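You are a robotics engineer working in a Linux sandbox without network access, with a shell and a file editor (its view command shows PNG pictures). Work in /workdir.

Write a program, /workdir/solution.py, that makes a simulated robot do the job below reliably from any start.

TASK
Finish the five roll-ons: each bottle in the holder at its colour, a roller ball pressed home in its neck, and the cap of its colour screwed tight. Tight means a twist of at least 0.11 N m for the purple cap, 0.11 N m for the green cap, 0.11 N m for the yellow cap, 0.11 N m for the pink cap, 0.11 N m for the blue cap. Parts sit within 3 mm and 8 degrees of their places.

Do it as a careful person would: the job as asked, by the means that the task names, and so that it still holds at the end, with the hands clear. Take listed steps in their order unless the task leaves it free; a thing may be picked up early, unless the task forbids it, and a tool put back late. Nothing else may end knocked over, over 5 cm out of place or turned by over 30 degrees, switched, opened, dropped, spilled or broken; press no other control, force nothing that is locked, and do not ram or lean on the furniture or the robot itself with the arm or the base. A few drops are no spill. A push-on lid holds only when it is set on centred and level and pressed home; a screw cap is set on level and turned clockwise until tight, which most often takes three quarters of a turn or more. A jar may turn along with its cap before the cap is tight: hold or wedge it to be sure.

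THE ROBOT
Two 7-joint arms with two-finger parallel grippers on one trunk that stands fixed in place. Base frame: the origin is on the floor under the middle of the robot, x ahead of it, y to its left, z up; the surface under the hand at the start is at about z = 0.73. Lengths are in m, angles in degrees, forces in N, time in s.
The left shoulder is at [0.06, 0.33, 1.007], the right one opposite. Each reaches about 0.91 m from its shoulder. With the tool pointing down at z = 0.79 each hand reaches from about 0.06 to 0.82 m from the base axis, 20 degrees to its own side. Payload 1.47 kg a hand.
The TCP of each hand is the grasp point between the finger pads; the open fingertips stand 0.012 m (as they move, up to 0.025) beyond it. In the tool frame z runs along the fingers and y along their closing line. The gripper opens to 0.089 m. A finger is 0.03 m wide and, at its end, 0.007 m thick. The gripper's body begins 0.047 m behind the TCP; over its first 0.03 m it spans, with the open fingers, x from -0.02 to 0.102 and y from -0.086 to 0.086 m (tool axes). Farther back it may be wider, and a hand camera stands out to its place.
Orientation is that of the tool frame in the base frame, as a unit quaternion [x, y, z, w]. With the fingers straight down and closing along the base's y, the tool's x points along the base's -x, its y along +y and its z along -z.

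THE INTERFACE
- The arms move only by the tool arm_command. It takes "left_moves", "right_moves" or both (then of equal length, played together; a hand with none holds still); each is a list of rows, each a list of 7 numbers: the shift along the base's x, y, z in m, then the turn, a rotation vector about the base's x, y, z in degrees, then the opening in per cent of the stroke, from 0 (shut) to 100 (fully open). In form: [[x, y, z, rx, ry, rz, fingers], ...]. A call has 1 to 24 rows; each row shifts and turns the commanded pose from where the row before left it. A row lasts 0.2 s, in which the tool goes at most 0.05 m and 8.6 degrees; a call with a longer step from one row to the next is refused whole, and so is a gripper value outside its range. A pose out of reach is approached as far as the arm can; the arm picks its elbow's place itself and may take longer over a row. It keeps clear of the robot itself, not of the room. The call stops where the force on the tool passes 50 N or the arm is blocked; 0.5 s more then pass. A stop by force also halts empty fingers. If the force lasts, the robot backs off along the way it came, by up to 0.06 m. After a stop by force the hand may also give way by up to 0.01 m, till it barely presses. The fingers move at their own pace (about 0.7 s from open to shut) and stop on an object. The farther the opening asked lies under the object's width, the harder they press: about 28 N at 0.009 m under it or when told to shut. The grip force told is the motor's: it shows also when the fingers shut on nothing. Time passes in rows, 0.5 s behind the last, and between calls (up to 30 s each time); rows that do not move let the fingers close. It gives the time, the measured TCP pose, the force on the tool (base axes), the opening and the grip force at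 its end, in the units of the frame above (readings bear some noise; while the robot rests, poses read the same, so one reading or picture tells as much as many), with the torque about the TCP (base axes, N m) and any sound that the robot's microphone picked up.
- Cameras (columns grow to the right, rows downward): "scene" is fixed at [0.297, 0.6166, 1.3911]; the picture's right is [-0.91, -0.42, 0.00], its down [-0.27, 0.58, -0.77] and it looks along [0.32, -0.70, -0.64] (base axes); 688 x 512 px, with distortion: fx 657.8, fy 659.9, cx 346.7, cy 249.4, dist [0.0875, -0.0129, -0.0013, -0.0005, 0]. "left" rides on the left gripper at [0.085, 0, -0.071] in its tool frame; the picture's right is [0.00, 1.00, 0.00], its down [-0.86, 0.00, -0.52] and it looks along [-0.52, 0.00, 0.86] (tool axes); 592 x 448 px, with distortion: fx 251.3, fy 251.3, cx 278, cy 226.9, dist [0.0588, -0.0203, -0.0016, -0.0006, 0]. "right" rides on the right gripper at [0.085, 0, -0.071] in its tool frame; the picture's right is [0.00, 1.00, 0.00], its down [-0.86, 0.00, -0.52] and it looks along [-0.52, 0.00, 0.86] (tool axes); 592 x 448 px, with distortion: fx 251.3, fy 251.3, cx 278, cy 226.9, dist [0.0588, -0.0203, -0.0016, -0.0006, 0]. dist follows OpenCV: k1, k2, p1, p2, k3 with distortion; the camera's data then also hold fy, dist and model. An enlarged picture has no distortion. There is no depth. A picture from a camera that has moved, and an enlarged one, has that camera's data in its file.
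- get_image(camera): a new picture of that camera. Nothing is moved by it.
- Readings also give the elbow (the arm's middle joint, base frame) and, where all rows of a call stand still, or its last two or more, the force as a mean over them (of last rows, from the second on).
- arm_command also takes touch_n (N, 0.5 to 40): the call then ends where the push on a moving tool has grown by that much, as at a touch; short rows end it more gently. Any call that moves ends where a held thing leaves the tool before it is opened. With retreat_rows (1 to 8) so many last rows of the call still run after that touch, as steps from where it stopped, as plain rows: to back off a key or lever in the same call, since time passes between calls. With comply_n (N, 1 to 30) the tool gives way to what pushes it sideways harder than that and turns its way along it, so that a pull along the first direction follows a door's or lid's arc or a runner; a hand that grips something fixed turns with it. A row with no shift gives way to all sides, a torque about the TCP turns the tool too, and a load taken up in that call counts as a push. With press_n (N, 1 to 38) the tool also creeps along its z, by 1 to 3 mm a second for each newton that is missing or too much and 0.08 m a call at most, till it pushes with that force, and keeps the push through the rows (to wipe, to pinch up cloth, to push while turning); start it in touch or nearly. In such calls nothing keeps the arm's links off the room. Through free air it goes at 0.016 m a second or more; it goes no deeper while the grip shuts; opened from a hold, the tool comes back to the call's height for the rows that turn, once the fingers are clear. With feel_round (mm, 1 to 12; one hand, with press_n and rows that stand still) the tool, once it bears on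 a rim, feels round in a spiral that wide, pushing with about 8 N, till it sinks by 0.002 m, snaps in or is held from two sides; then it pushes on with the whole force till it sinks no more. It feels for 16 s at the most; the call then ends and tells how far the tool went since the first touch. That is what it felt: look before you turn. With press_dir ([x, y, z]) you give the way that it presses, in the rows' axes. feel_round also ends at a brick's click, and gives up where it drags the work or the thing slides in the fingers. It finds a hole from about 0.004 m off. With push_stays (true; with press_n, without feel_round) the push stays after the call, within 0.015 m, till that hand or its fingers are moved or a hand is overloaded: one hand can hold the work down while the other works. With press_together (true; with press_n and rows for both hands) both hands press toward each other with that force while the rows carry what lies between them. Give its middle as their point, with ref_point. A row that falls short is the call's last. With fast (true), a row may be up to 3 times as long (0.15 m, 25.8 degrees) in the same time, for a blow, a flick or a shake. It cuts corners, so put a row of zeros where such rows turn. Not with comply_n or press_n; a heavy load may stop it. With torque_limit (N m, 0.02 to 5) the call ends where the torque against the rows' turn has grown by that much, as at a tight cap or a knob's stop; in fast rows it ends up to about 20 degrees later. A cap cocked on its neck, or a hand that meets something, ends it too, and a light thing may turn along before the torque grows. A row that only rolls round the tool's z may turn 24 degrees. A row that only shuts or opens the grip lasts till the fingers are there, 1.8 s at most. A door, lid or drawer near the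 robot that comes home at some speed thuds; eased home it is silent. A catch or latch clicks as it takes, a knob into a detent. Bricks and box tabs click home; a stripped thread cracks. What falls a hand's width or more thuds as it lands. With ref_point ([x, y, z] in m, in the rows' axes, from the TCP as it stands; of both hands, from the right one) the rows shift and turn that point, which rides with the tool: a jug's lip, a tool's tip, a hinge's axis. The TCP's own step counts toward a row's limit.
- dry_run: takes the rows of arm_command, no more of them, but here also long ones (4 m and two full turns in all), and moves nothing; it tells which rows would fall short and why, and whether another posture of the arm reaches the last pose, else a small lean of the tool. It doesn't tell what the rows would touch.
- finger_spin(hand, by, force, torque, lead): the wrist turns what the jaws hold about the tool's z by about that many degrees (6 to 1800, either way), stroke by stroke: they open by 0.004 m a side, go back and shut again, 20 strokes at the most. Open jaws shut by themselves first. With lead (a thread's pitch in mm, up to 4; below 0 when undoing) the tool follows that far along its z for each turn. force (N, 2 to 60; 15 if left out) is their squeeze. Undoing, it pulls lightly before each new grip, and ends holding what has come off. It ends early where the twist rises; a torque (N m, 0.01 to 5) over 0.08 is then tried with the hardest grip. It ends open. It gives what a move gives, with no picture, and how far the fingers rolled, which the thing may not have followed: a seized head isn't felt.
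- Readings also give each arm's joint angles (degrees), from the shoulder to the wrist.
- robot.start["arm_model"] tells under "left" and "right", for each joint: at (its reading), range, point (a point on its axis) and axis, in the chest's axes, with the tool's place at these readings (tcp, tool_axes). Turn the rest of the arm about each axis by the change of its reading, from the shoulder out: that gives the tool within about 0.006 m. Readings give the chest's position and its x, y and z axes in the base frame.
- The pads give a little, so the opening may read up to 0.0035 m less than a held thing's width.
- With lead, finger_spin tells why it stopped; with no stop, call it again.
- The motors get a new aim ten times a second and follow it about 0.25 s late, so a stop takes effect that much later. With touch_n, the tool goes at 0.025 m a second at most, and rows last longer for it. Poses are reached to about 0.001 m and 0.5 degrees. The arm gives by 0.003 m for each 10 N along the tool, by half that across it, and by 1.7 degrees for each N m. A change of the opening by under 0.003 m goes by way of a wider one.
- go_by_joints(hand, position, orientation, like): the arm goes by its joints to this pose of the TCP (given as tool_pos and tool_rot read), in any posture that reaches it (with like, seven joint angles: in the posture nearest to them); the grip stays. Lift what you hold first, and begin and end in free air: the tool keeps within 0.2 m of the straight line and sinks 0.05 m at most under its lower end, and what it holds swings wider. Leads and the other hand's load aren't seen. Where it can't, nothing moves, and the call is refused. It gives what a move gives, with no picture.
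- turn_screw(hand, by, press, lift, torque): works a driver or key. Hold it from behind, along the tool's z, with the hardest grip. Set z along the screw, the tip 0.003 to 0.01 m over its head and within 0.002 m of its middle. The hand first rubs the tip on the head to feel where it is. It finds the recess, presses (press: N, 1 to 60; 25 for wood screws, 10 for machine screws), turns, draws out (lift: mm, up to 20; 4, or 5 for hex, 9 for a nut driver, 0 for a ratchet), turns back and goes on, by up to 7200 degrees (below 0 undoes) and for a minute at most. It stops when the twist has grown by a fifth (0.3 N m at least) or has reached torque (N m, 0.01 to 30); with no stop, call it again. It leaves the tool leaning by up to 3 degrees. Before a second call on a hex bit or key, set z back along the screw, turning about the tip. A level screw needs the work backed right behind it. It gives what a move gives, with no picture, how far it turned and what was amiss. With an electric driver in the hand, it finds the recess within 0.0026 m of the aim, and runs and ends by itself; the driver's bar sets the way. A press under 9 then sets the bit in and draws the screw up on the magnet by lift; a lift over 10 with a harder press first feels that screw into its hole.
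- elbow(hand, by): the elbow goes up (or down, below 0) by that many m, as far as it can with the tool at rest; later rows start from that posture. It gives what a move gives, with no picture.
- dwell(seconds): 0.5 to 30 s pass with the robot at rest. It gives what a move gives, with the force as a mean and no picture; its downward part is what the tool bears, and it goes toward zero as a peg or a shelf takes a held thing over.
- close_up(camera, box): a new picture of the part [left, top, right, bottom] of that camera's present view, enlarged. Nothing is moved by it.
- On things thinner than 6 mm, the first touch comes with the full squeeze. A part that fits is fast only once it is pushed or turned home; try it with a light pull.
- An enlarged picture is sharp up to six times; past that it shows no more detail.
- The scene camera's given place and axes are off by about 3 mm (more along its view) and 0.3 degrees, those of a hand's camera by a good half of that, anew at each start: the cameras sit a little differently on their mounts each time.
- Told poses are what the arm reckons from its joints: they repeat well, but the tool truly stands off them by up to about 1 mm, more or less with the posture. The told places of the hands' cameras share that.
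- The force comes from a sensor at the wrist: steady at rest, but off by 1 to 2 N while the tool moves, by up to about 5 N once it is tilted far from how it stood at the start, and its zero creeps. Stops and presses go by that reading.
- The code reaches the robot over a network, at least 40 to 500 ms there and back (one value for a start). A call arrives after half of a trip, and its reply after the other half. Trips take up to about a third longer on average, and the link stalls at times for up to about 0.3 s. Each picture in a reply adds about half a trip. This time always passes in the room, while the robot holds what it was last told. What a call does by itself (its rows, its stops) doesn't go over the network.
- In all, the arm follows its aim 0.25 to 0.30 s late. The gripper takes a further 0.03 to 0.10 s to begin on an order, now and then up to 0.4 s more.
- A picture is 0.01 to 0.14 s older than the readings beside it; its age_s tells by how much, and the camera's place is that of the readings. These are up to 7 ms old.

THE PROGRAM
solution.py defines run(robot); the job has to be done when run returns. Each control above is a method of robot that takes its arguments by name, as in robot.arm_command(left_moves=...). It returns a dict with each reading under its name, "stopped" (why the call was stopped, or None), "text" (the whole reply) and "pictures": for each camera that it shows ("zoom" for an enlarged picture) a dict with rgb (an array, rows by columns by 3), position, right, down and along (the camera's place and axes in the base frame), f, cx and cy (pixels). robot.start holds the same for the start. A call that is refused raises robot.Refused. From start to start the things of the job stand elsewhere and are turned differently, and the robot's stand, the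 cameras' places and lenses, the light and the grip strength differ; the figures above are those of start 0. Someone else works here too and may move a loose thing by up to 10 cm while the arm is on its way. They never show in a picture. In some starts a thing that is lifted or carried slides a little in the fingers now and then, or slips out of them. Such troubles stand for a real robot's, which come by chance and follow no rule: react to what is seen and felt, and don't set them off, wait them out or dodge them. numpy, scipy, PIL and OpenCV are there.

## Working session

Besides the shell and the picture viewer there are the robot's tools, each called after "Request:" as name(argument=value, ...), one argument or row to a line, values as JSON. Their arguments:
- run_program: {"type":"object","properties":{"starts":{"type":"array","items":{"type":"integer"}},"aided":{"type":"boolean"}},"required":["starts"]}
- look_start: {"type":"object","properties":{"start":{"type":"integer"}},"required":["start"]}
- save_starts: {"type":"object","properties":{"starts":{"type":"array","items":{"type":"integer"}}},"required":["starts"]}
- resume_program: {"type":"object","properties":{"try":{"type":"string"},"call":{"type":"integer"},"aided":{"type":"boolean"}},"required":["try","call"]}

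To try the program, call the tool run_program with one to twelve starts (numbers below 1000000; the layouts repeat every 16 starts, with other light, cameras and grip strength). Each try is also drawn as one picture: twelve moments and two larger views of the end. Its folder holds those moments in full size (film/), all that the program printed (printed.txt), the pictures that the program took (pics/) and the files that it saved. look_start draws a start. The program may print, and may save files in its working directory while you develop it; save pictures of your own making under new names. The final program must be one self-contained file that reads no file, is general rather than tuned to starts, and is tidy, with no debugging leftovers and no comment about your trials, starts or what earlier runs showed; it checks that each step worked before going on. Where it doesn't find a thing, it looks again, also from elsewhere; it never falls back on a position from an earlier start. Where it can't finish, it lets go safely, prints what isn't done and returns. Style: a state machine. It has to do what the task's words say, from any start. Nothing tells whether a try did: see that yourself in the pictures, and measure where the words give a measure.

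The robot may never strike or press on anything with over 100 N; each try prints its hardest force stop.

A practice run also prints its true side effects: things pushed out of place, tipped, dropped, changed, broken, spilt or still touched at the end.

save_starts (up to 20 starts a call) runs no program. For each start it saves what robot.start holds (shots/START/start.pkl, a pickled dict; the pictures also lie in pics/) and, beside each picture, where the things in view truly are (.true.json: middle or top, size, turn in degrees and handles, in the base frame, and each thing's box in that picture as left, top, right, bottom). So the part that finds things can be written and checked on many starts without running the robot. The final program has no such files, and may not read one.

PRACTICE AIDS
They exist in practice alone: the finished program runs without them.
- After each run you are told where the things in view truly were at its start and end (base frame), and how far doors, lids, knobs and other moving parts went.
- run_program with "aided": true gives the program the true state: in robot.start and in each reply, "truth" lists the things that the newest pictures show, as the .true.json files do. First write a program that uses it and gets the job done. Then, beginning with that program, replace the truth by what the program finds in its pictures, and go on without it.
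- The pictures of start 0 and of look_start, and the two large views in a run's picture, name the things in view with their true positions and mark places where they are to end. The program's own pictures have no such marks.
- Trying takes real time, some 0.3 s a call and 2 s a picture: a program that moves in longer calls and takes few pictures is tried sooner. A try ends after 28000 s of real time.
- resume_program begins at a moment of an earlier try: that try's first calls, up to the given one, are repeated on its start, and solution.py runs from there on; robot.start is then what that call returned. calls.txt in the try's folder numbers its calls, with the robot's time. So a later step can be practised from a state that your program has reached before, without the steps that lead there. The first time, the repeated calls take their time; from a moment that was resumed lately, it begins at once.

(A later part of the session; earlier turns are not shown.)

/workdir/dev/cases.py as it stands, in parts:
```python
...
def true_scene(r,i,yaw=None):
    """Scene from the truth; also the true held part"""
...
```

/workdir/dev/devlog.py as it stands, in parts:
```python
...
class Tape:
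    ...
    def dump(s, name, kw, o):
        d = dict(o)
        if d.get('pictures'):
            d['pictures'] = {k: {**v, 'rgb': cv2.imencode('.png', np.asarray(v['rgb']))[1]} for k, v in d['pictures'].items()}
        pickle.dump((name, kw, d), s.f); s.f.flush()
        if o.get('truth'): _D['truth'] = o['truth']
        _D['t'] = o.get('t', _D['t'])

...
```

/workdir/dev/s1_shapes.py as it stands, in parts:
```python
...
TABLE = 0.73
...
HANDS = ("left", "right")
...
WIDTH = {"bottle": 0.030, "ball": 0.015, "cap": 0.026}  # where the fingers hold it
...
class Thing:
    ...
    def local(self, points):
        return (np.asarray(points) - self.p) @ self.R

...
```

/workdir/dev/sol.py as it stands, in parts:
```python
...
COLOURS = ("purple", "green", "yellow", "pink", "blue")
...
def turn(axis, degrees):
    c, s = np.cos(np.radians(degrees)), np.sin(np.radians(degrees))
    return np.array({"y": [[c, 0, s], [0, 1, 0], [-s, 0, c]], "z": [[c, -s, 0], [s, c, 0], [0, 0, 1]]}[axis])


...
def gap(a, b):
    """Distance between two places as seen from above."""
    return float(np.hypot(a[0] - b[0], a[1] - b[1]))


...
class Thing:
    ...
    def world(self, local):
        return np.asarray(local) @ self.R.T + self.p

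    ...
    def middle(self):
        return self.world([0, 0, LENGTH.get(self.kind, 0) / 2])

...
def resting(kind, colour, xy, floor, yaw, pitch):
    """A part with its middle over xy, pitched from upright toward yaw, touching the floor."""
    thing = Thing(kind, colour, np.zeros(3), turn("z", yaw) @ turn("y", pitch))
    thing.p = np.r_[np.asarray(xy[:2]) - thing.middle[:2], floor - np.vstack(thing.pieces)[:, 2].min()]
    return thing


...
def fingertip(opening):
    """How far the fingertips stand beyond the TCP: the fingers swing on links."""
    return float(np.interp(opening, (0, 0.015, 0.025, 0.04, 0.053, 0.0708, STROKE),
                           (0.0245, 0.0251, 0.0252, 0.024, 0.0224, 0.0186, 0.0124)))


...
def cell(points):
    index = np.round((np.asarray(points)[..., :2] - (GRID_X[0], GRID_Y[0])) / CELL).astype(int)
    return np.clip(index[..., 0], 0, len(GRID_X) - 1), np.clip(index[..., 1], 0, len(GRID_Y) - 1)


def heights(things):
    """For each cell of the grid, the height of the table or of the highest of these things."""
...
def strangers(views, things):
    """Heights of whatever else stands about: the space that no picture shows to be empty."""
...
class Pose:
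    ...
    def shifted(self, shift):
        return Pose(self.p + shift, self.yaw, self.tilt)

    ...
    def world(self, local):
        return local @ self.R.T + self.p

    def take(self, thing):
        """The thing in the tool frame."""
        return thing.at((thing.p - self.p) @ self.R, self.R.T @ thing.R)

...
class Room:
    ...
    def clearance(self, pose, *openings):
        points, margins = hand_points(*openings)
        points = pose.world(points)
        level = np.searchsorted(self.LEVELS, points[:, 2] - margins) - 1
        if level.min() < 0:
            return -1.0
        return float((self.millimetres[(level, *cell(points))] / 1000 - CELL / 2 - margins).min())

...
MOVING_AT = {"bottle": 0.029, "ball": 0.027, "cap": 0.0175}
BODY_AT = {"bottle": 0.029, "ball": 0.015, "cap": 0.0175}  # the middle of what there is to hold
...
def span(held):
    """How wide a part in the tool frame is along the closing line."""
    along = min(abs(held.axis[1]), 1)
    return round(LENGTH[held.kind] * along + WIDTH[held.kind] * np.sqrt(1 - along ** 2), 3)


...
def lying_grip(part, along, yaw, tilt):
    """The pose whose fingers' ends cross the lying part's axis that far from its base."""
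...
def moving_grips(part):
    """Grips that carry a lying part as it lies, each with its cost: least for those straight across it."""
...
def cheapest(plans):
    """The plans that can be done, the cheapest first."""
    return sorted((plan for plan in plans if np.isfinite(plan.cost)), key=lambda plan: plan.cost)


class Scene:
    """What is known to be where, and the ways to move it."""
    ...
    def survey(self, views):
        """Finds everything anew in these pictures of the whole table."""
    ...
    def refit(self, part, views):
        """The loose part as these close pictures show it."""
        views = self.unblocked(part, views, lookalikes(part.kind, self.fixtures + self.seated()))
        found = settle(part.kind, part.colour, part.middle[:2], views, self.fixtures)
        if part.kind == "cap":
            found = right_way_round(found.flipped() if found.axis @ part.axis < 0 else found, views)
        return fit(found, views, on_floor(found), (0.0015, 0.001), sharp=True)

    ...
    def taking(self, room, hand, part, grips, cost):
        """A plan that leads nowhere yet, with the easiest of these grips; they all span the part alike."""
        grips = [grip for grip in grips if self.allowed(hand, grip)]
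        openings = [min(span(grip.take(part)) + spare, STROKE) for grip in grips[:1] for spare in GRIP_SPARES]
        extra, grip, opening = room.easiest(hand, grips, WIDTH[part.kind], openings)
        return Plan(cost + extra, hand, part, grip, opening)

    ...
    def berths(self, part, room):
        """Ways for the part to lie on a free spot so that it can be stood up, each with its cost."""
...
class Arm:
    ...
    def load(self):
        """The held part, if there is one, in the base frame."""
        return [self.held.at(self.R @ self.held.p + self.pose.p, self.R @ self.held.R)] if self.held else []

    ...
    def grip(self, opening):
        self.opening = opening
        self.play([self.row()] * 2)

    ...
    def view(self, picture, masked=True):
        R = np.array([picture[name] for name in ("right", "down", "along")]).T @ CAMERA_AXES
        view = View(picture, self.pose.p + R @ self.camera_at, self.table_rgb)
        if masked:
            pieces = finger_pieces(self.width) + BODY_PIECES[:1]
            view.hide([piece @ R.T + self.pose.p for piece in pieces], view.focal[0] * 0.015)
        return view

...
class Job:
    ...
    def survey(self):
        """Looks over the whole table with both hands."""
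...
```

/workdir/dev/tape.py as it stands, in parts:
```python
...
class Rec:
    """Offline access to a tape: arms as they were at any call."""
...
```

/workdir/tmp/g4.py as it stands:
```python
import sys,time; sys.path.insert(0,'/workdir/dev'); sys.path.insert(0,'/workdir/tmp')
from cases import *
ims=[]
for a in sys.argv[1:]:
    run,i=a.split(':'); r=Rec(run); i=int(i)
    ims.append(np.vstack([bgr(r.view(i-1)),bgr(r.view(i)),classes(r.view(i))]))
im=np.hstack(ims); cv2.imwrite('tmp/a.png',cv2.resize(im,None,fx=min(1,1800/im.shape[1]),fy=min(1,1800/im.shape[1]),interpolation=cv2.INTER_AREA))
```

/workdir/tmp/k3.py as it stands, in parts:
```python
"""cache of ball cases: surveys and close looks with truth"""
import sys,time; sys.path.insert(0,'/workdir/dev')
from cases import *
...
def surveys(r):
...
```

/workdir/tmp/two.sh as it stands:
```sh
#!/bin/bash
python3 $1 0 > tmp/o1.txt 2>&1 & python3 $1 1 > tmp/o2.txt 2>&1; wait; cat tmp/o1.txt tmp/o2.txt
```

```bash
cd /workdir && cat dev/s5*.py dev/s7*.py; ls runs/022_start86 runs/022_start86/film
```

```text
# ---------------------------------------------------------------------------- planning

UPPER_ARM, FOREARM, WRIST_BACK, WRIST_OFFSET = 0.2977, 0.3511, 0.2468, 0.076
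SHOULDER = {hand: np.array([0.06, 0.33 * SIDE[hand], 1.007]) for hand in HANDS}
PARK = {hand: np.array([0.3, 0.45 * SIDE[hand], 1.0]) for hand in HANDS}
CRUISE = TABLE + 0.122  # the fingers and their load travel above this, clear of every part
TILTS = (0, 8, 16, 24, 31, 37)
ANY_YAW = range(0, 360, 15)
ASIDES = (0, -0.006, 0.006)


@cache
def hand_corners(opening):
    return np.vstack(finger_pieces(opening) + BODY_PIECES)


@dataclass
class Pose:
    """A pose of the tool with its closing line level.

    At yaw 0 the hand camera faces ahead; the tilt leans the fingers toward the camera's side.
    """
    p: np.ndarray
    yaw: float
    tilt: float

    @cached_property
    def R(self):
        return turn("z", self.yaw) @ turn("y", -self.tilt) @ np.diag([1.0, -1.0, -1.0])

    def shifted(self, shift):
        return Pose(self.p + shift, self.yaw, self.tilt)

    def near(self, other, distance, angle):
        return (np.linalg.norm(self.p - other.p) < distance and abs(wrap(self.yaw - other.yaw)) < angle
                and abs(self.tilt - other.tilt) < max(angle / 4, 1))

    def toward(self, other, share):
        return Pose(self.p + share * (other.p - self.p), self.yaw + share * (other.yaw - self.yaw),
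                    self.tilt + share * (other.tilt - self.tilt))

    def steps(self, other, step, turn_step=8.2):
        """Poses on the straight way to the other one."""
        angle = np.hypot(other.yaw - self.yaw, other.tilt - self.tilt)
        count = int(max(np.linalg.norm(other.p - self.p) / step, angle / turn_step) + 1)
        return [self.toward(other, (index + 1) / count) for index in range(count)]

    def world(self, local):
        return local @ self.R.T + self.p

    def take(self, thing):
        """The thing in the tool frame."""
        return thing.at((thing.p - self.p) @ self.R, self.R.T @ thing.R)

    def hold(self, held):
        """The held thing in the base frame."""
        return held.at(self.world(held.p), self.R @ held.R)

    def cruising(self, opening, held=None):
        """This pose at the height for travelling."""
        points = np.vstack([hand_corners(opening), *(held.pieces if held else [])])
        return self.shifted(UP * (CRUISE - self.world(points)[:, 2].min()))

    def unwound(self, hand):
        """This pose with the yaw that the wrist reaches without winding up."""
        ahead = heading(self.p - WRIST_BACK * self.R[:, 2] - SHOULDER[hand])
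        return Pose(self.p, ahead + wrap(self.yaw - ahead), self.tilt)


def pinching(point, yaw, tilt, width):
    """The pose whose fingertips, shut to that width, end at that point."""
    pose = Pose(np.asarray(point, float), yaw, tilt)
    return pose.shifted(-pose.R[:, 2] * fingertip(width))


def strain(hand, pose):
    """A cost for how awkward the pose is for the arm; infinite where it is out of reach."""
    along = pose.R[:, 2]
    wrist = pose.p - WRIST_BACK * along
    other = HANDS[1 - HANDS.index(hand)]
    if any(gap(point, place) < 0.26 for point in (pose.p, wrist) for place in (PARK[other], SHOULDER[other])):
        return np.inf
    wrist = wrist - SHOULDER[hand]
    twist = abs(wrap(pose.yaw - heading(wrist)))
    aside = wrist - (wrist @ along) * along
    wrist = wrist - WRIST_OFFSET * aside / np.linalg.norm(aside)
    span = np.linalg.norm(wrist)
    if not 0.2 < span < 0.638 or twist > 125:
        return np.inf
    droop = np.degrees(np.arccos((FOREARM ** 2 + span ** 2 - UPPER_ARM ** 2) / (2 * FOREARM * span))
                       - np.arcsin(wrist[2] / span))
    forearm, side, above = (turn("z", heading(wrist)) @ turn("y", droop)).T
    bend = np.degrees(np.arccos(along @ forearm))
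    swivel = abs(heading((-along @ above, along @ side)))
    if bend < 14 or swivel > 110:
        return np.inf
    return (3 * ramp(span, 0.605, 0.638) ** 2 + 2 * ramp(bend, 30, 14) ** 2
            + (twist / 110) ** 2 + (swivel / 90) ** 2)


def scatter(pieces, spacing):
    """Points all through these convex pieces."""
    share = np.linspace(0, 1, 17)[:, None, None, None]
    points = np.vstack([(piece[:, None] * share + piece * (1 - share)).reshape(-1, 3) for piece in pieces])
    points = points[np.unique(np.round(points / spacing), axis=0, return_index=True)[1]]
    return np.vstack([points, *pieces])


@cache
def hand_points(*openings):
    """Points of the hand at these openings, and the room that each one is to be given."""
    fingers = [finger_pieces(opening) for opening in openings]
    ends = scatter([pieces[index] for pieces in fingers for index in (0, 1, 4, 5)], 0.005)
    links = scatter([pieces[index] for pieces in fingers for index in (2, 3, 6, 7)], 0.008)
    body = scatter(BODY_PIECES, 0.014)
    margins = np.repeat((0.0005, 0.003, 0.008), (len(ends), len(links), len(body)))
    return np.vstack([ends, links, body]), margins


class Room:
    """The free room over the table: at each level, the distance to whatever is higher."""
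    LEVELS = TABLE + np.r_[np.arange(0, 0.12, 0.002), np.arange(0.12, 0.29, 0.01)]

    def __init__(self, height):
        free = (cv2.distanceTransform((height < level + 2e-4).astype(np.uint8), cv2.DIST_L2, 5)
                for level in self.LEVELS)
        self.millimetres = np.array([(np.minimum(cells, 100) * CELL * 1000).astype(np.uint8) for cells in free])

    def clearance(self, pose, *openings):
        points, margins = hand_points(*openings)
        points = pose.world(points)
        level = np.searchsorted(self.LEVELS, points[:, 2] - margins) - 1
        if level.min() < 0:
            return -1.0
        return float((self.millimetres[(level, *cell(points))] / 1000 - CELL / 2 - margins).min())

    def cost(self, hand, pose, width, opening):
        """How hard it is to come straight down to this pose and to shut or open the fingers there."""
        clearance = self.clearance(pose, width, opening)
        if clearance <= 0:
            return np.inf
        return max(strain(hand, pose), strain(hand, pose.cruising(opening))) + 4 * ramp(clearance, 0.012, 0) ** 2

    def easiest(self, hand, poses, width, openings):
        """Cost, pose and opening of the best of these poses; each further opening costs more."""
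        best = (np.inf, None, None)
        for least, pose in sorted(((strain(hand, pose), pose) for pose in poses), key=lambda pair: pair[0]):
            for extra, opening in enumerate(openings):
                if least + extra < best[0]:
                    cost = self.cost(hand, pose, width, opening) + extra
                    best = (cost, pose, opening) if cost < best[0] else best
        return best

    def free_spots(self):
        """The roomiest places on the table in front of the robot, on its left and on its right."""
        middle = (abs(GRID[..., 0] - 0.5) < 0.14) & (abs(GRID[..., 1]) < 0.32)
        room, spots = np.minimum(self.millimetres[0] / 1000, 0.14) * middle, []
        for side in (1, -1) * 4:
            half = room * (side * GRID[..., 1] > 0)
            if half.max() > 0.035:
                spots.append(np.r_[GRID[np.unravel_index(half.argmax(), half.shape)], TABLE])
                room[np.hypot(*np.moveaxis(GRID - spots[-1][:2], 2, 0)) < 0.07] = 0
        return spots


def finger_dip(tilt):
    """How far a tilted finger's corner hangs below the middle of its end."""
    return 0.0118 * abs(np.sin(np.radians(tilt))) + 0.0042 * (1 - np.cos(np.radians(tilt)))


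# How far along a part, from its base, the fingertips end: when it stands, when it is to be stood up,
# and when it is carried lying. A ball is held best by its body, clear of its flange.
GRIP_AT = {"bottle": 0.037, "ball": 0.0118, "cap": 0.014}
RIGHTING_AT = {"bottle": 0.034, "ball": 0.013, "cap": 0.016}
MOVING_AT = {"bottle": 0.029, "ball": 0.027, "cap": 0.0175}
BODY_AT = {"bottle": 0.029, "ball": 0.015, "cap": 0.0175}  # the middle of what there is to hold
RIGHTING_TILT = {"bottle": 50, "ball": 59, "cap": 52}


def span(held):
    """How wide a part in the tool frame is along the closing line."""
    along = min(abs(held.axis[1]), 1)
    return round(LENGTH[held.kind] * along + WIDTH[held.kind] * np.sqrt(1 - along ** 2), 3)


def grip_yaws(part):
    return part.yaw + np.arange(0, 360, 90) if part.kind == "bottle" else ANY_YAW


def upright_grips(part, tilt, aside):
    """Grips on a part that stands on either end, which sits that far off the middle of the pads."""
    part = part if part.upright else part.flipped()
    height = max(GRIP_AT[part.kind] + 0.003 * np.tan(np.radians(tilt)), part.sunk + finger_dip(tilt) + 0.002)
    if height > GRIP_AT[part.kind] + 0.005:
        return []
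    return [pinching(part.world((0, 0, height)) + turn("z", yaw) @ (aside, 0, aside * np.tan(np.radians(tilt))),
                     yaw, tilt, WIDTH[part.kind]) for yaw in grip_yaws(part)]


def lying_grip(part, along, yaw, tilt):
    """The pose whose fingers' ends cross the lying part's axis that far from its base."""
    floor = np.vstack(part.pieces)[:, 2].min()
    point = part.world((0, 0, along))
    rise = max(floor + finger_dip(tilt) + 0.002, point[2] - 0.007) - point[2]
    ahead = rise / np.tan(np.radians(tilt)) if abs(tilt) > 40 else 0
    return pinching(point + turn("z", yaw) @ (ahead, 0, rise), yaw, tilt, WIDTH[part.kind])


def moving_grips(part):
    """Grips that carry a lying part as it lies, each with its cost: least for those straight across it."""
    body, best = part.world((0, 0, BODY_AT[part.kind])), part.world((0, 0, MOVING_AT[part.kind]))
    for angle, tilt in itertools.product(range(0, 360, 6), range(-36, 37, 12)):
        centred = lying_grip(part, BODY_AT[part.kind], part.yaw + angle, tilt)
        for shift in np.outer(0.006 * np.arange(-2, 3), turn("z", centred.yaw)[:, 0]):
            x, _, z = (body - shift - centred.p) @ centred.R
            if abs(x) < 0.013 and z < fingertip(WIDTH[part.kind]) - 0.003:
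                yield 100 * gap(body + shift, best) + abs(tilt) / 20 + 4 * (angle % 180 != 0), centred.shifted(shift)


def righting_grip(part):
    """The slanting grip from which a lying part can be stood up."""
    return lying_grip(part, RIGHTING_AT[part.kind], part.yaw + 180, RIGHTING_TILT[part.kind])


def standing_tilt(held):
    """The tool's tilt at which the held part stands upright."""
    return float(np.degrees(np.arctan2(held.axis[0], -held.axis[2])))


def placing(held, place, yaw, tilt):
    """The pose that has the held part resting on the place."""
    pose = Pose(np.zeros(3), yaw, tilt)
    part = pose.hold(held)
    foot = part.p if part.upright else np.r_[part.middle[:2], np.vstack(part.pieces)[:, 2].min()]
    return pose.shifted(place - foot)


def laying_grips(part):
    """The slanting grips from which a part that stands on its head can be laid down."""
    flat = resting(part.kind, part.colour, part.p, TABLE, 0, 90)
    held = righting_grip(flat).take(flat)
    return [placing(held, part.flipped().p, yaw, standing_tilt(held)) for yaw in grip_yaws(part)]


def following(grip, before, after):
    """The grip, carried along to where the part truly is; None if it is not much as was thought."""
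    spin = wrap(after.yaw - before.yaw, 90) if after.lying or after.kind == "bottle" else 0
    if before.axis @ after.axis < 0.95 or abs(spin) > 15 or gap(before.middle, after.middle) > 0.012:
        return None
    return Pose(after.middle + turn("z", spin) @ (grip.p - before.middle), grip.yaw + spin, grip.tilt)


# ---------------------------------------------------------------------------- the arms

class Arm:
    """One arm with its gripper and its camera. Moves start from the measured pose."""

    def __init__(self, robot, hand):
        self.robot, self.hand = robot, hand
        self.lens = robot.start["pictures"][hand]
        self.camera_at, self.calibrated = CAMERA_AT, False
        self.table_rgb = None
        self.opening = STROKE
        self.held = None  # the part in the fingers, in the tool frame
        self.read(robot.start)

    def read(self, reply):
        def reading(name):
            return reply[f"{self.hand}_{name}"]

        p = np.array(reading("tool_pos"), float)
        self.R = Rotation.from_quat(reading("tool_rot")).as_matrix()
        _, _, self.swivel, _, _, self.bend, roll = reading("joint angles")
        wound = heading(p - SHOULDER[self.hand]) + SIDE[self.hand] * roll
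        yaw = wound + wrap(heading(self.R[:, 1]) + 90 - wound)
        along = self.R[:, 2] @ turn("z", yaw)
        self.pose = Pose(p, yaw, heading((-along[2], along[0])))
        self.width, self.stopped, self.text = reading("grip_width"), reply["stopped"], reply["text"]
        return self.stopped

    @property
    def load(self):
        """The held part, if there is one, in the base frame."""
        return [self.held.at(self.R @ self.held.p + self.pose.p, self.R @ self.held.R)] if self.held else []

    @property
    def wound_up(self):
        """Whether the shoulder or the wrist has swung over into its mirrored posture, near its joints' limits."""
        return abs(self.swivel) > 90 or self.bend < 0

    def holds(self, held):
        """Whether the fingers stand as they do on this part, given in the tool frame."""
        return WIDTH[held.kind] - 0.0045 < self.width < span(held) + 0.0035

    def row(self, shift=(0, 0, 0), spin=(0, 0, 0)):
        return [*map(float, shift), *map(float, spin), float(100 * self.opening / STROKE)]

    def rows(self, poses, step, turn_step=8.2):
        rows, last, R = [], self.pose, self.R
        for end in poses:
            for pose in last.steps(end, step, turn_step):
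                spin = np.degrees(Rotation.from_matrix(pose.R @ R.T).as_rotvec())
                spin *= min(1, 1.04 * turn_step / max(np.linalg.norm(spin), 1e-9))
                rows.append(self.row(pose.p - last.p, spin))
                last, R = pose, Rotation.from_rotvec(spin, degrees=True).as_matrix() @ R
        return rows

    def play(self, rows, **options):
        """Runs the rows; gives the reason if they were stopped."""
        for first in range(0, len(rows), 24):
            moves = {f"{self.hand}_moves": rows[first:first + 24]}
            if self.read(self.robot.arm_command(**moves, **options)):
                break
        return self.stopped

    def move(self, *poses, step=0.045):
        """Moves through free air, and ends at rest."""
        rows = self.rows(poses, step)
        for _ in range(3):
            if self.play(rows + [self.row()] * 2):
                raise Trouble(f"the {self.hand} arm was stopped on its way: {self.stopped}")
            if self.pose.near(poses[-1], 0.002, 1.5):
                return
            self.raise_elbow()
            rows = self.rows(poses[-1:], step)
        raise OutOfReach(f"the {self.hand} arm does not get to its place")

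    def raise_elbow(self):
        """Keeps the elbow up; left alone, it drifts outward till a joint is at its limit."""
        if not -20 < self.swivel < 35:
            self.read(self.robot.elbow(hand=self.hand, by=0.1))

    def creep(self, *poses, touch, step=0.005):
        """Goes through the poses till the push grows by that force; tells whether it did."""
        step = max(step, np.linalg.norm(poses[-1].p - self.pose.p) / (24 - len(poses)))
        if self.play(self.rows(poses, step), touch_n=touch):
            return True
        if np.linalg.norm(self.pose.p - poses[-1].p) > 0.004 and "out of reach" in self.text:
            raise OutOfReach(f"the {self.hand} arm does not get down to its place")
        return False

    def grip(self, opening):
        self.opening = opening
        self.play([self.row()] * 2)

    def spin(self, by, **options):
        """Turns what is between the fingers; gives how far they rolled."""
        self.read(self.robot.finger_spin(hand=self.hand, by=by, **options))
        rolled = re.search(r"fingers rolled: *(-?[\d.]+)", self.text)
        return abs(float(rolled.group(1))) if rolled else 0.0

    def view(self, picture, masked=True):
        R = np.array([picture[name] for name in ("right", "down", "along")]).T @ CAMERA_AXES
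        view = View(picture, self.pose.p + R @ self.camera_at, self.table_rgb)
        if masked:
            pieces = finger_pieces(self.width) + BODY_PIECES[:1]
            view.hide([piece @ R.T + self.pose.p for piece in pieces], view.focal[0] * 0.015)
        return view

    def look(self):
        return self.view(self.robot.get_image(camera=self.hand)["pictures"][self.hand])

    def zoom(self, point, radius, masked=True):
        """An enlarged picture that shows that far around the point."""
        seen = CAMERA_AXES @ ((point - self.pose.p) @ self.R - self.camera_at)
        size = np.array(self.lens["rgb"].shape[1::-1])
        half = np.clip(self.lens["f"] * radius / max(seen[2], 0.05), 38, size[1] / 2 - 2) * size / size[1]
        middle = self.lens["f"] * seen[:2] / max(seen[2], 0.05) + (self.lens["cx"], self.lens["cy"])
        middle = np.clip(middle, half, size - half)
        corners = [int(value) for value in (*(middle - half), *(middle + half))]
        return self.view(self.robot.close_up(camera=self.hand, box=corners)["pictures"]["zoom"], masked)

    def examine(self, point, radius):
        """A wide and an enlarged picture, taken at rest."""
        self.read(self.robot.dwell(seconds=0.5))
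        return [self.look(), self.zoom(point, radius)]

    def calibrate(self):
        """Finds the camera's true place on the hand, from the open fingers seen against the table."""
        self.grip(STROKE)
        self.table_rgb = table_colour([self.look()])
        view = self.zoom(self.pose.p, 0.047, masked=False)
        error, score = camera_error(view, self.pose.p, view.axes.T @ CAMERA_AXES)
        if score > 0.65:
            self.camera_at, self.calibrated = CAMERA_AT + error, True

    def refit_held(self, views):
        """Finds how the part sits in the fingers now, as it may have slid up or down."""
        (part,), closing = self.load, self.R[:, 1]
        if part.kind == "ball":  # too little of it shows between the fingers
            return
        freedoms = [slide(UP, 0.004), slide(np.cross(closing, UP), 0.0002), slide(closing, 0.0002)]
        part = best_fit(fit(part.at(part.p - UP * sag), views, freedoms, (0.005, 0.003, 0.002)) for sag in (0, 0.006))
        part = fit(part, views, freedoms, (0.0015, 0.001), sharp=True)
        if part.score > GOOD_MATCH[part.kind]:
            self.held = part.at((part.p - self.pose.p) @ self.R, self.held.R)
runs/022_start86:
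calls.txt
dev.txt
film
film.png
pics
printed.txt
solution.py
tape.pkl

runs/022_start86/film:
00_0s.png
01_76s.png
02_112s.png
03_214s.png
04_343s.png
05_547s.png
06_753s.png
07_1039s.png
08_1291s.png
09_1597s.png
10_1866s.png
11_2348s.png
```

```bash
cd /workdir && sed -n '520,$p' runs/022_start86/dev.txt | grep -v " cap \[\|holder \[" | cut -c1-200 | sed -n 90,125p; grep -n "GRASP\|refit roller" runs/022_start86/dev.txt | tail -12 | cut -c1-160
```

```text
[ 911 1743.5] PLAN roller ball right cost 31.3 grip [ 0.7253 -0.0345  0.7591] 360/12 open 0.044 -> None [0.433  0.1744 0.7591] 18/12
[ 911 1743.5] APPROACH pink right
[ 915 1755.2]     refit roller ball [ 0.7311 -0.0361  0.7384] yaw 68 tilt 97.0 score 0.90 | err [ 0.1 -0.1  0.4] true yaw 158 tilt 97
[ 915 1755.2]   !! Trouble there is no way to take the roller ball
[ 915 1755.2] RECOVER pink right
[ 915 1755.2] SURVEY pink right
[ 926 1775.9]      elbow [-9.4, -43.7, -13.3, 147.0, -9.4, 76.1, -16.7]
[ 934 1787.6]      roller ball [0.6115 0.1765 0.7704] yaw -49 tilt 97.0 score 0.89 | err [ -9.5  52.5 -47.6] true yaw 74 tilt 1
[ 934 1787.6] PLAN roller ball left cost 23.7 grip [0.6094 0.179  0.7911] -49/12 open 0.03 -> None [ 0.4012 -0.1789  0.7591] -75/12
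[ 934 1787.6] APPROACH pink left
[ 938 1798.7]     refit roller ball [0.6076 0.169  0.743 ] yaw 0 tilt 0.0 score 0.02 | err [-13.4  45.  -75. ] true yaw 74 tilt 1
[ 938 1798.7]   !! Trouble the roller ball is not where it was
[ 938 1798.7] RECOVER pink left
[ 938 1798.7] SURVEY pink left
[ 949 1817.8]      elbow [-8.7, -43.5, -13.9, 146.5, -9.7, 76.6, -16.7]
[ 957 1830.0]      roller ball [ 0.5725 -0.0297  0.7704] yaw 10 tilt 97.0 score 0.60 | err [ 37.5  -1.7 -47.6] true yaw 41 tilt 1
[ 957 1830.0] PLAN roller ball right cost 26.9 grip [ 0.5852 -0.0347  0.7891] 334/0 open 0.041999999999999996 -> None [0.4451 0.1837 0.7571] 54/0
[ 957 1830.0] APPROACH pink right
[ 961 1840.5]     refit roller ball [ 0.5725 -0.0297  0.775 ] yaw 0 tilt 0.0 score 0.00 | err [ 37.5  -1.7 -43. ] true yaw 41 tilt 1
[ 961 1840.5]   !! Trouble the roller ball is not where it was
[ 961 1840.5] RECOVER pink right
[ 961 1840.5] SURVEY pink right
[ 972 1859.8]      elbow [-5.3, -44.3, -16.4, 146.7, -11.5, 76.8, -14.8]
[ 980 1871.9]      roller ball [0.5306 0.0496 0.7704] yaw 110 tilt 97.0 score 0.58 | err [-32.4  26.6 -47.6] true yaw -75 tilt 0
[ 980 1871.9] PLAN roller ball left cost 18.4 grip [0.5245 0.0665 0.7891] 290/59 open 0.03 -> None [0.4628 0.306  0.7586] 0/-38
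[ 980 1871.9] APPROACH pink left
[ 984 1885.2]     refit roller ball [0.5306 0.0496 0.743 ] yaw 0 tilt 0.0 score 0.00 | err [-32.4  26.6 -75. ] true yaw -75 tilt 0
[ 984 1885.2]   !! Trouble the roller ball is not where it was
[ 984 1885.2] RECOVER pink left
[ 984 1885.2] SURVEY pink left
[ 995 1905.4]      elbow [-4.5, -44.7, -17.1, 146.8, -12.0, 76.8, -14.4]
[1003 1917.1]      roller ball [0.5064 0.0004 0.7704] yaw 95 tilt 97.0 score 0.79 | err [-28.6  28.4 -47.6] true yaw 41 tilt 1
[1003 1917.1] PLAN yellow cap right cost 0.0 grip [ 0.6258 -0.1629  0.7691] 15/0 open 0.040999999999999995 -> yellow [0.5632 0.0234 0.8396] 30/0
[1003 1917.1] APPROACH yellow right
[1007 1929.0] GRASP yellow right
[1009 1935.9]     arm_command 5  [] [0.6258, -0.1634, 0.7697] [0.2, -0.1, -0.3] 0.041
583:[ 814 1553.7]     refit roller ball [0.5004 0.0166 0.743 ] yaw 0 tilt 0.0 score 0.00 | err [-34.6  44.6 -75. ] true yaw 41 tilt 1
598:[ 839 1604.8]     refit roller ball [0.5994 0.1695 0.775 ] yaw 0 tilt 0.0 score 0.00 | err [-21.6  45.5 -43. ] true yaw 74 tilt 1
614:[ 866 1656.8]     refit roller ball [0.506  0.0004 0.775 ] yaw 0 tilt 0.0 score 0.00 | err [-29.   28.4 -43. ] true yaw 41 tilt 1
629:[ 892 1710.4]     refit roller ball [0.5021 0.0165 0.743 ] yaw 0 tilt 0.0 score -0.00 | err [-32.9  44.5 -75. ] true yaw 41 tilt 1
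643:[ 915 1755.2]     refit roller ball [ 0.7311 -0.0361  0.7384] yaw 68 tilt 97.0 score 0.90 | err [ 0.1 -0.1  0.4] true yaw 158 tilt 97
657:[ 938 1798.7]     refit roller ball [0.6076 0.169  0.743 ] yaw 0 tilt 0.0 score 0.02 | err [-13.4  45.  -75. ] true yaw 74 tilt 1
671:[ 961 1840.5]     refit roller ball [ 0.5725 -0.0297  0.775 ] yaw 0 tilt 0.0 score 0.00 | err [ 37.5  -1.7 -43. ] true yaw 41 tilt 1
685:[ 984 1885.2]     refit roller ball [0.5306 0.0496 0.743 ] yaw 0 tilt 0.0 score 0.00 | err [-32.4  26.6 -75. ] true yaw -75 tilt 0
700:[1007 1929.0] GRASP yellow right
725:[1036 2029.2] GRASP green right
750:[1065 2129.1] GRASP purple right
775:[1094 2229.1] GRASP blue right
```

```bash
cd /workdir && python3 tmp/g4.py 022_start86:915 022_start86:723
```

```text
(no output)
```

View /workdir/tmp/a.png

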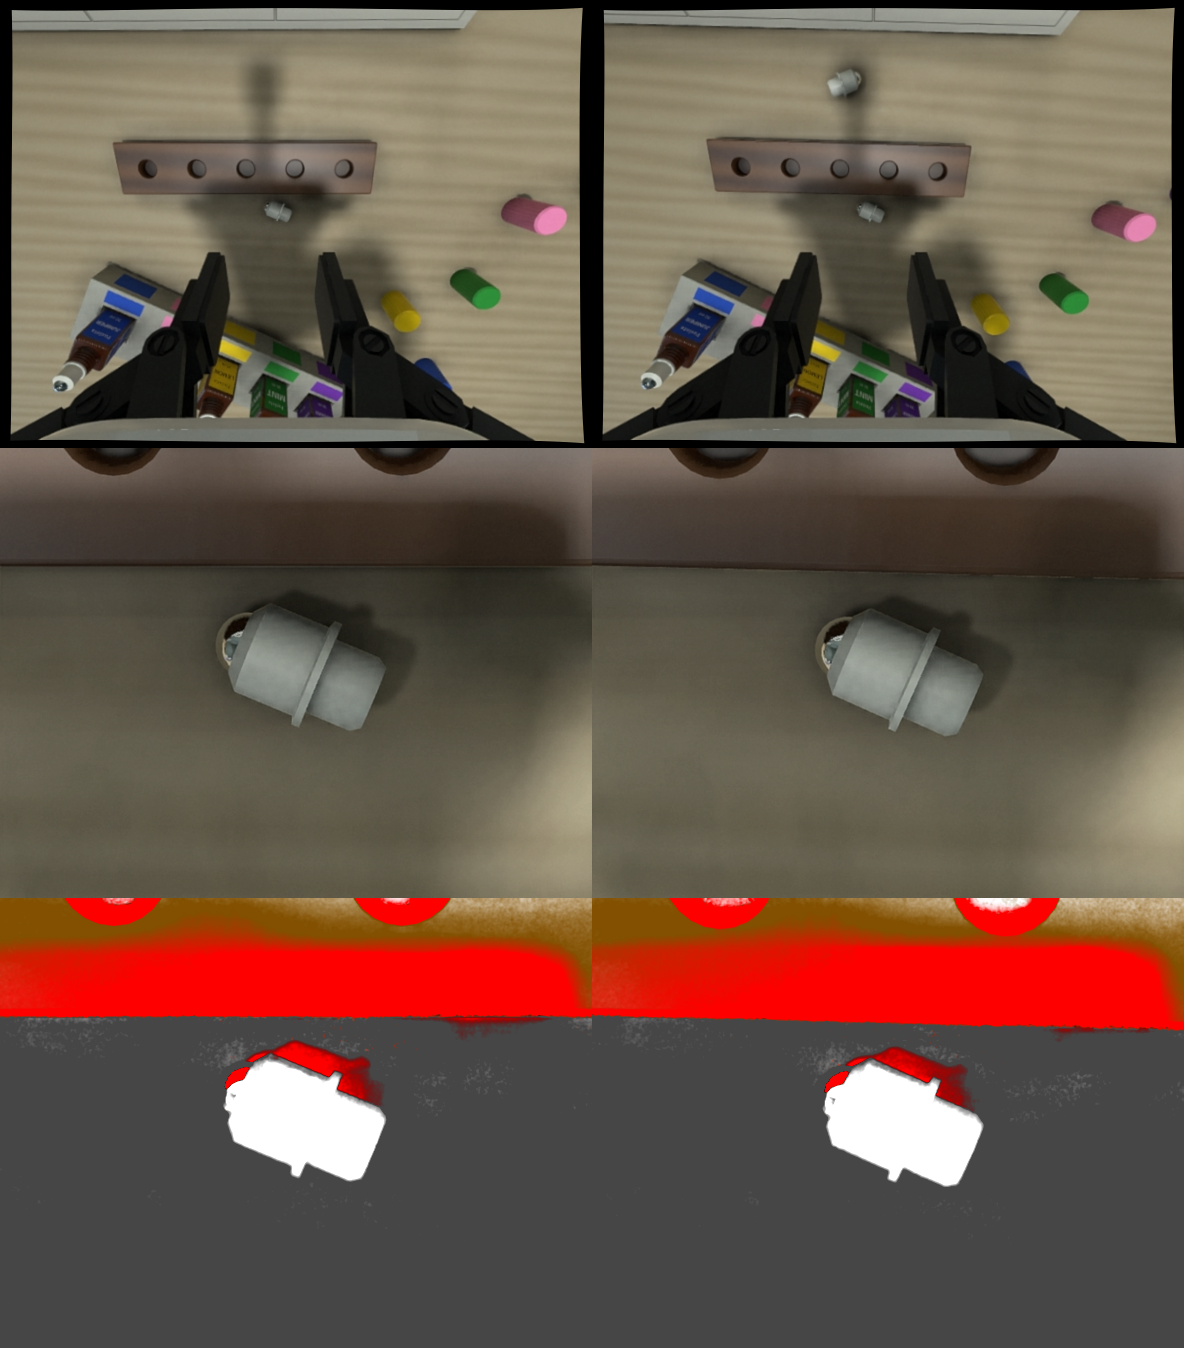

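```bash
cd /workdir && cat > tmp/m2.py <<'EOF'
import sys,time; sys.path.insert(0,'/workdir/dev'); sys.path.insert(0,'/workdir/tmp')
from cases import *
from k3 import surveys
r=Rec('022_start86'); S=[s for s in surveys(r) if s[0][-1]==911][0]
I,hp,hy=S
sc,_=true_scene(r,I[-1],hy); 
V=[r.view(i) for i in I]; sc.survey(V)
print([ (str(p),p.middle,round(p.yaw)) for p in sc.loose], sc.rack.p, sc.rack.yaw)
b=[p for p in sc.loose if p.kind=='ball'][0]
f=sc.refit(b,[r.view(914),r.view(915)]); sc.loose[sc.loose.index(b)]=f
print(f.middle,f.yaw,sc.rack.local(f.middle))
pickle.dump(sc,open('tmp/sc86.pkl','wb'))
room=sc.room(f); grips=list(moving_grips(f))
for hand in HANDS:
    plans=cheapest(sc.taking(room,hand,f,[g],c) for c,g in grips)
    print(hand,len(grips),len(plans),[(round(p.cost,1),round(p.grip.yaw%360),p.grip.tilt,p.opening) for p in plans[:8]])
print(len(sc.berths(f,room)), len(sc.plans([f],['pink'])))
cl=sorted(((room.clearance(g,WIDTH['ball'],span(g.take(f))+.008),round(g.yaw%360),g.tilt,g.p.round(4)) for c,g in grips),key=lambda t:-t[0])[:10]
for c in cl: print(c)
i,j=cell(f.middle); np.set_printoptions(linewidth=250)
print(((sc.strangers[i-20:i+16:2,j-20:j+21:2]-TABLE)*1000).round().astype(int))
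EOF
python3 tmp/m2.py; sed -n 1,223p dev/s1_shapes.py
```

```text
[('purple cap', array([ 0.7577, -0.3315,  0.7475]), 0), ('green cap', array([ 0.6528, -0.2337,  0.7475]), 0), ('yellow cap', array([ 0.6254, -0.1633,  0.7475]), 0), ('roller ball', array([ 0.7301, -0.036 ,  0.7384]), 72), ('pink cap', array([ 0.7294, -0.2658,  0.7475]), 0), ('blue cap', array([ 0.5315, -0.2156,  0.7475]), 0)] [ 0.7697 -0.0091  0.73  ] -269.9443962449294
[ 0.7311 -0.0361  0.7384] 68.3397950295268 [-0.027   0.0387  0.0084]
left 1020 0 []
right 1020 0 []
22 0
(0.010499999999999999, 182, 0, array([ 0.7198, -0.0348,  0.7571]))
(0.010499999999999999, 2, 0, array([ 0.7198, -0.0348,  0.7571]))
(0.0085, 176, 0, array([ 0.7198, -0.0335,  0.7571]))
(0.0085, 356, 0, array([ 0.7198, -0.0335,  0.7571]))
(0.006500000000000001, 170, 0, array([ 0.72  , -0.0323,  0.7571]))
(0.006500000000000001, 176, 12, array([ 0.725 , -0.0339,  0.7591]))
(0.006500000000000001, 182, 12, array([ 0.725 , -0.0346,  0.7591]))
(0.006500000000000001, 188, 0, array([ 0.7199, -0.036 ,  0.7571]))
(0.006500000000000001, 350, 0, array([ 0.72  , -0.0323,  0.7571]))
(0.006500000000000001, 356, -12, array([ 0.725 , -0.0339,  0.7591]))
[[0 0 0 0 0 0 0 0 0 0 0 0 0 0 0 0 0 0 0 0 0]
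 [0 0 0 0 0 0 0 0 0 0 0 0 0 0 0 0 0 0 0 0 0]
 [0 0 0 0 0 0 0 0 0 0 0 0 0 0 0 0 0 0 0 0 0]
 [0 0 0 0 0 0 0 0 0 0 0 0 0 0 0 0 0 0 0 0 0]
 [0 0 0 0 0 0 0 0 0 0 0 0 0 0 0 0 0 0 0 0 0]
 [0 0 0 0 0 0 0 0 0 0 0 0 0 0 0 0 0 0 0 0 0]
 [0 0 0 0 0 0 0 0 0 0 0 0 0 0 0 0 0 0 0 0 0]
 [0 0 0 0 0 0 0 0 0 0 0 0 0 0 0 0 0 0 0 0 0]
 [0 0 0 0 0 0 0 0 0 0 0 0 0 0 0 0 0 0 0 0 0]
 [0 0 0 0 0 0 0 0 0 0 0 0 0 0 0 0 0 0 0 0 0]
 [0 0 0 0 0 0 0 0 0 0 0 0 0 0 0 0 0 0 0 0 0]
 [0 0 0 0 0 0 0 0 0 0 0 0 0 0 0 0 0 0 0 0 0]
 [0 0 0 0 0 0 0 0 0 0 0 0 0 0 0 0 0 0 0 0 0]
 [0 0 0 0 0 0 0 0 0 0 0 0 0 0 0 0 0 0 0 0 0]
 [0 0 0 0 0 0 0 0 0 0 0 0 0 0 0 0 0 0 0 0 0]
 [0 0 0 0 0 0 0 0 0 0 0 0 0 0 0 0 0 0 0 0 0]
 [0 0 0 0 0 0 0 0 0 0 0 0 0 0 0 0 0 0 0 0 0]
 [0 0 0 0 0 0 0 0 0 0 0 0 0 0 0 0 0 0 0 0 0]]
"""Finishes five roll-ons: bottles into the holder, roller balls pressed home, caps screwed tight.

The hand cameras find everything by fitting known shapes to the outlines in their pictures.
A state machine (class Job) then works through the parts: it looks at each one again just
before taking it, looks at it in the fingers before setting it down, and checks the result.
Lengths are in m, angles in degrees, forces in N; places are in the robot's base frame.
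"""
import copy
import itertools
import re
from collections import Counter
from contextlib import suppress
from dataclasses import dataclass, replace
from functools import cache, cached_property

import cv2
import numpy as np
from scipy import ndimage
from scipy.spatial.transform import Rotation

# ---------------------------------------------------------------------------- shapes

TABLE = 0.73
UP = np.array([0.0, 0.0, 1.0])
HANDS = ("left", "right")
SIDE = {"left": 1, "right": -1}
KINDS = ("bottle", "ball", "cap")  # in the order in which they go together
COLOURS = ("purple", "green", "yellow", "pink", "blue")

HOLDER_SIZE = (0.304, 0.0795, 0.032)
POCKET_PITCH = 0.058
POCKET_FLOOR = 0.012
PATCH_SIZE = (0.036, 0.015)  # the colour mark beside each pocket
PATCH_Y = -0.028
RACK_SIZE = (0.218, 0.043, 0.016)
RACK_PITCH = 0.042

LENGTH = {"bottle": 0.072, "ball": 0.026, "cap": 0.035}
WIDTH = {"bottle": 0.030, "ball": 0.015, "cap": 0.026}  # where the fingers hold it
BALL_STEM = 0.009
LABEL = ((-0.01226, 0.01226), (0.0218, 0.054))  # on each of a bottle's sides


class Trouble(Exception):
    """A step did not work."""


class OutOfReach(Trouble):
    """An arm did not get to the pose asked for."""


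def turn(axis, degrees):
    c, s = np.cos(np.radians(degrees)), np.sin(np.radians(degrees))
    return np.array({"y": [[c, 0, s], [0, 1, 0], [-s, 0, c]], "z": [[c, -s, 0], [s, c, 0], [0, 0, 1]]}[axis])


def wrap(degrees, period=360):
    return (degrees + period / 2) % period - period / 2


def heading(vector):
    return float(np.degrees(np.arctan2(vector[1], vector[0])))


def gap(a, b):
    """Distance between two places as seen from above."""
    return float(np.hypot(a[0] - b[0], a[1] - b[1]))


def ramp(value, zero, one):
    return np.clip((value - zero) / (one - zero), 0, 1)


def box(xs, ys, zs):
    return np.array(list(itertools.product(xs, ys, zs)), float)


def block(size):
    return box((-size[0] / 2, size[0] / 2), (-size[1] / 2, size[1] / 2), (0, size[2]))


def lathe(*profile, corner=0.0, count=32):
    """Corners of a solid of (radius, height) rings; with a corner, of rounded squares."""
    angle = (np.arange(count) + 0.5) * 2 * np.pi / count
    round_ = np.c_[np.cos(angle), np.sin(angle)]
    return np.vstack([np.c_[r * round_ + corner * np.sign(round_), np.full(count, z)]
                      for r, z in profile])


# Each shape is a list of convex pieces, with its origin under the middle of its base.
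SHAPES = {
    "bottle": [lathe((0.0007, 0), (0.003, 0.0022), (0.003, 0.056), (0.0024, 0.0567), corner=0.0117),
               lathe((0.0105, 0.0567), (0.0105, 0.068), (0.0092, 0.072))],
    "ball": [lathe((0.0052, 0), (0.0062, 0.0012), (0.0062, 0.0092)),
             lathe((0.0088, 0.0092), (0.0088, 0.0102)),
             lathe((0.00755, 0.0102), (0.00755, 0.0202), (0.0039, 0.0245), (0.0015, 0.0258))],
    "cap": [lathe((0.0123, 0), (0.01295, 0.0006), (0.01295, 0.033), (0.0116, 0.035))],
    "holder": [block(HOLDER_SIZE)],
    "rack": [block(RACK_SIZE)],
}


class Thing:
    """A shape at a pose. Its own z runs from its base to its top.

    The holder's colour is the list of its marks, in the order of its pockets.
    """

    def __init__(self, kind, colour, p, R=np.eye(3), sunk=0.0):
        self.kind, self.colour = kind, colour
        self.p, self.R = np.array(p, float), R
        self.sunk = sunk  # how much of its length is hidden in a hole
        self.score = 0.0  # how well its outline matched the pictures, 0 to 1

    def __str__(self):
        return f"{self.colour or 'roller'} {self.kind}"

    def at(self, p, R=None):
        thing = copy.copy(self)
        thing.p, thing.R = np.array(p, float), self.R if R is None else R
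        return thing

    def flipped(self):
        """The part in the same place, end for end."""
        return self.at(self.world((0, 0, LENGTH[self.kind])), self.R @ turn("y", 180))

    def world(self, local):
        return np.asarray(local) @ self.R.T + self.p

    def local(self, points):
        return (np.asarray(points) - self.p) @ self.R

    @property
    def pieces(self):
        return [self.world(piece) for piece in SHAPES[self.kind]]

    @property
    def middle(self):
        return self.world([0, 0, LENGTH.get(self.kind, 0) / 2])

    @property
    def axis(self):
        return self.R[:, 2]

    @property
    def yaw(self):
        return heading(self.axis if self.lying else self.R[:, 1]) - (0 if self.lying else 90)

    @property
    def upright(self):
        return self.axis[2] > 0.9

    @property
    def lying(self):
        return abs(self.axis[2]) < 0.5


def standing(kind, colour, xy, floor, yaw=0.0, sunk=0.0):
    return Thing(kind, colour, [xy[0], xy[1], floor], turn("z", yaw), sunk)


def resting(kind, colour, xy, floor, yaw, pitch):
    """A part with its middle over xy, pitched from upright toward yaw, touching the floor."""
    thing = Thing(kind, colour, np.zeros(3), turn("z", yaw) @ turn("y", pitch))
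    thing.p = np.r_[np.asarray(xy[:2]) - thing.middle[:2], floor - np.vstack(thing.pieces)[:, 2].min()]
    return thing


def pocket(holder, colour):
    """The middle of the floor of this colour's pocket."""
    return holder.world([(holder.colour.index(colour) - 2) * POCKET_PITCH, 0, POCKET_FLOOR])


def patch(index):
    """The corners of a pocket's colour mark, in the holder's own frame."""
    return block((*PATCH_SIZE, 0))[::2] + [(index - 2) * POCKET_PITCH, PATCH_Y, HOLDER_SIZE[2]]


# The hand, in the tool frame.
STROKE = 0.0888
CAMERA_AT = np.array([0.085, 0.0, -0.0705])
CAMERA_AXES = np.array([[0, 1, 0], [-0.856, 0, -0.517], [-0.517, 0, 0.856]])


def fingertip(opening):
    """How far the fingertips stand beyond the TCP: the fingers swing on links."""
    return float(np.interp(opening, (0, 0.015, 0.025, 0.04, 0.053, 0.0708, STROKE),
                           (0.0245, 0.0251, 0.0252, 0.024, 0.0224, 0.0186, 0.0124)))


def pad(half, corner, ys, tip):
    """A finger's end: a plate with two rounded corners."""
    angle = np.radians(np.arange(0, 91, 22.5))
    rim = [(half, tip - 0.04), *zip(half - corner * (1 - np.cos(angle)), tip - corner * (1 - np.sin(angle)))]
    return np.vstack([box((-x, x), ys, (z,)) for x, z in rim])


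def finger_pieces(opening):
    y, tip = opening / 2, fingertip(opening)
    link_y = np.interp(opening, (0, 0.018, 0.04, STROKE), (0.052, 0.060, 0.070, 0.086))
    link_z = np.interp(opening, (0, 0.018, 0.04, STROKE), (-0.040, -0.043, -0.049, -0.069))
    finger = [pad(0.016, 0.0042, (y, y + 0.007), tip),
              box((-0.008, 0.008), (y + 0.007, y + 0.014), (tip - 0.045, tip - 0.008)),
              box((-0.014, 0.014), (y, y + 0.018), (tip - 0.05, tip - 0.034)),
              np.vstack([box((-0.011, 0.011), (y + 0.004, y + 0.02), (tip - 0.04,)),
                         box((-0.011, 0.011), (link_y,), (link_z, link_z - 0.012)),
                         box((-0.011, 0.011), (0.012,), (-0.055,))])]
    return finger + [piece * (1, -1, 1) for piece in finger]


# Rubber and metal of the wide open fingers' ends, as they stand out in the hand camera's picture.
SHAPES["pads"] = [piece * (1, side, 1) for side in (1, -1) for piece in (
    pad(0.0146, 0.0028, (0.0445, 0.0465), 0.0110), pad(0.016, 0.0042, (0.0465, 0.0514), 0.0124))]

BODY_PIECES = [
    np.vstack([box((-0.021, 0.027), (-0.051, 0.051), (-0.05,)),
               box((-0.037, 0.037), (-0.051, 0.051), (-0.155,))]),
    box((-0.056, -0.032), (-0.017, 0.017), (-0.122, -0.08)),
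    np.vstack([box((0.094,), (-0.014, 0.014), (-0.064,)), box((0.108,), (-0.014, 0.014), (-0.087,)),
               box((0.072,), (-0.014, 0.014), (-0.077,)), box((0.035,), (-0.014, 0.014), (-0.125,)),
               box((0.087,), (-0.014, 0.014), (-0.102,))]),
    box((-0.04, 0.04), (-0.04, 0.04), (-0.155, -0.25)),
]
```

```bash
cd /workdir && cat > tmp/m3.py <<'EOF'
import sys,time; sys.path.insert(0,'/workdir/dev'); sys.path.insert(0,'/workdir/tmp')
from cases import *
from k3 import surveys
import sol,os
RUNS=[x.split('/')[-1] for x in sorted(glob.glob('/workdir/runs/019_*')+glob.glob('/workdir/runs/020_*'))][int(sys.argv[1])::2]
for run in RUNS:
    r=Rec(run); I,hp,hy=surveys(r)[0]; sc=Scene(); sc.survey([r.view(i) for i in I]); sc.overhead=None
    pickle.dump(sc,open(f'tmp/scene_{run[-2:]}.pkl','wb')); print(run,len(sc.loose),flush=True)
EOF
time tmp/two.sh tmp/m3.py
cat > tmp/m4.py <<'EOF'
import sys,time; sys.path.insert(0,'/workdir/dev'); sys.path.insert(0,'/workdir/tmp')
from cases import *
import sol
def mk(tstep,sstep,n):
    def moving_grips(part):
        body, best = part.world((0, 0, BODY_AT[part.kind])), part.world((0, 0, MOVING_AT[part.kind]))
        for angle, tilt in itertools.product(range(0, 360, 6), range(-36, 37, tstep)):
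            centred = lying_grip(part, BODY_AT[part.kind], part.yaw + angle, tilt)
            for shift in np.outer(sstep * np.arange(-n, n+1), turn("z", centred.yaw)[:, 0]):
                x, _, z = (body - shift - centred.p) @ centred.R
                if abs(x) < 0.013 and z < fingertip(WIDTH[part.kind]) - 0.003:
                    yield 100 * gap(body + shift, best) + abs(tilt) / 20 + 4 * (angle % 180 != 0), centred.shifted(shift)
    return moving_grips
VAR={'now':mk(12,.006,2),'fine':mk(6,.003,4)}
out=[]
for f in sorted(glob.glob('tmp/scene_*.pkl'))[int(sys.argv[1])::2]:
    rng=np.random.default_rng(int(f[-6:-4]))
    for k in range(14):
        sc=pickle.load(open(f,'rb')); sc.filled=dict.fromkeys(COLOURS,1); sc.loose=[p for p in sc.loose if p.kind!='bottle']
        balls=[p for p in sc.loose if p.kind=='ball']; b=balls[k%5]; sc.loose=[p for p in sc.loose if p.kind!='ball']
        H=np.maximum(sc.strangers,heights(sc.fixtures+sc.loose))
        while True:
            n=resting('ball',None,b.p[:2]+rng.normal(0,.03,2),TABLE,rng.uniform(0,360),97)
            if H[cell(np.vstack(n.pieces))].max()<TABLE+.001: break
        sc.loose.append(n); res={}
        for name,g in VAR.items():
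            if res.get('now',(0,))[0]: res[name]=res['now']; continue
            sol.moving_grips=g; t=time.time(); P=sc.plans([n],['pink']); res[name]=(len(P),round(time.time()-t,1))
        out.append(res)
        if not res['now'][0]: print(f[-6:-4],k,n.middle[:2].round(3),round(n.yaw),'rack',sc.rack.local(n.middle)[:2].round(3),'holder',sc.holder.local(n.middle)[:2].round(3),res,flush=True)
print(len(out),{n:sum(not r[n][0] for r in out) for n in VAR},np.mean([r['now'][1] for r in out]))
EOF
time tmp/two.sh tmp/m4.py
```

```text
019_start48 15
019_start50 15
019_start52 15
019_start54 15
020_start56 15
020_start58 15
020_start60 15
020_start62 15
019_start49 15
019_start51 15
019_start53 15
019_start55 15
020_start57 15
020_start59 15
020_start61 15
020_start63 15
Traceback (most recent call last):
  File "/workdir/tmp/m4.py", line 17, in <module>
    rng=np.random.default_rng(int(f[-6:-4]))
                              ~~~^^^^^^^^^^
ValueError: invalid literal for int() with base 10: '_0'
Traceback (most recent call last):
  File "/workdir/tmp/m4.py", line 17, in <module>
    rng=np.random.default_rng(int(f[-6:-4]))
                              ~~~^^^^^^^^^^
ValueError: invalid literal for int() with base 10: '_1'
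real	2m19.624s
user	4m27.992s
sys	0m4.307s

real	0m0.859s
user	0m1.201s
sys	0m0.173s
```

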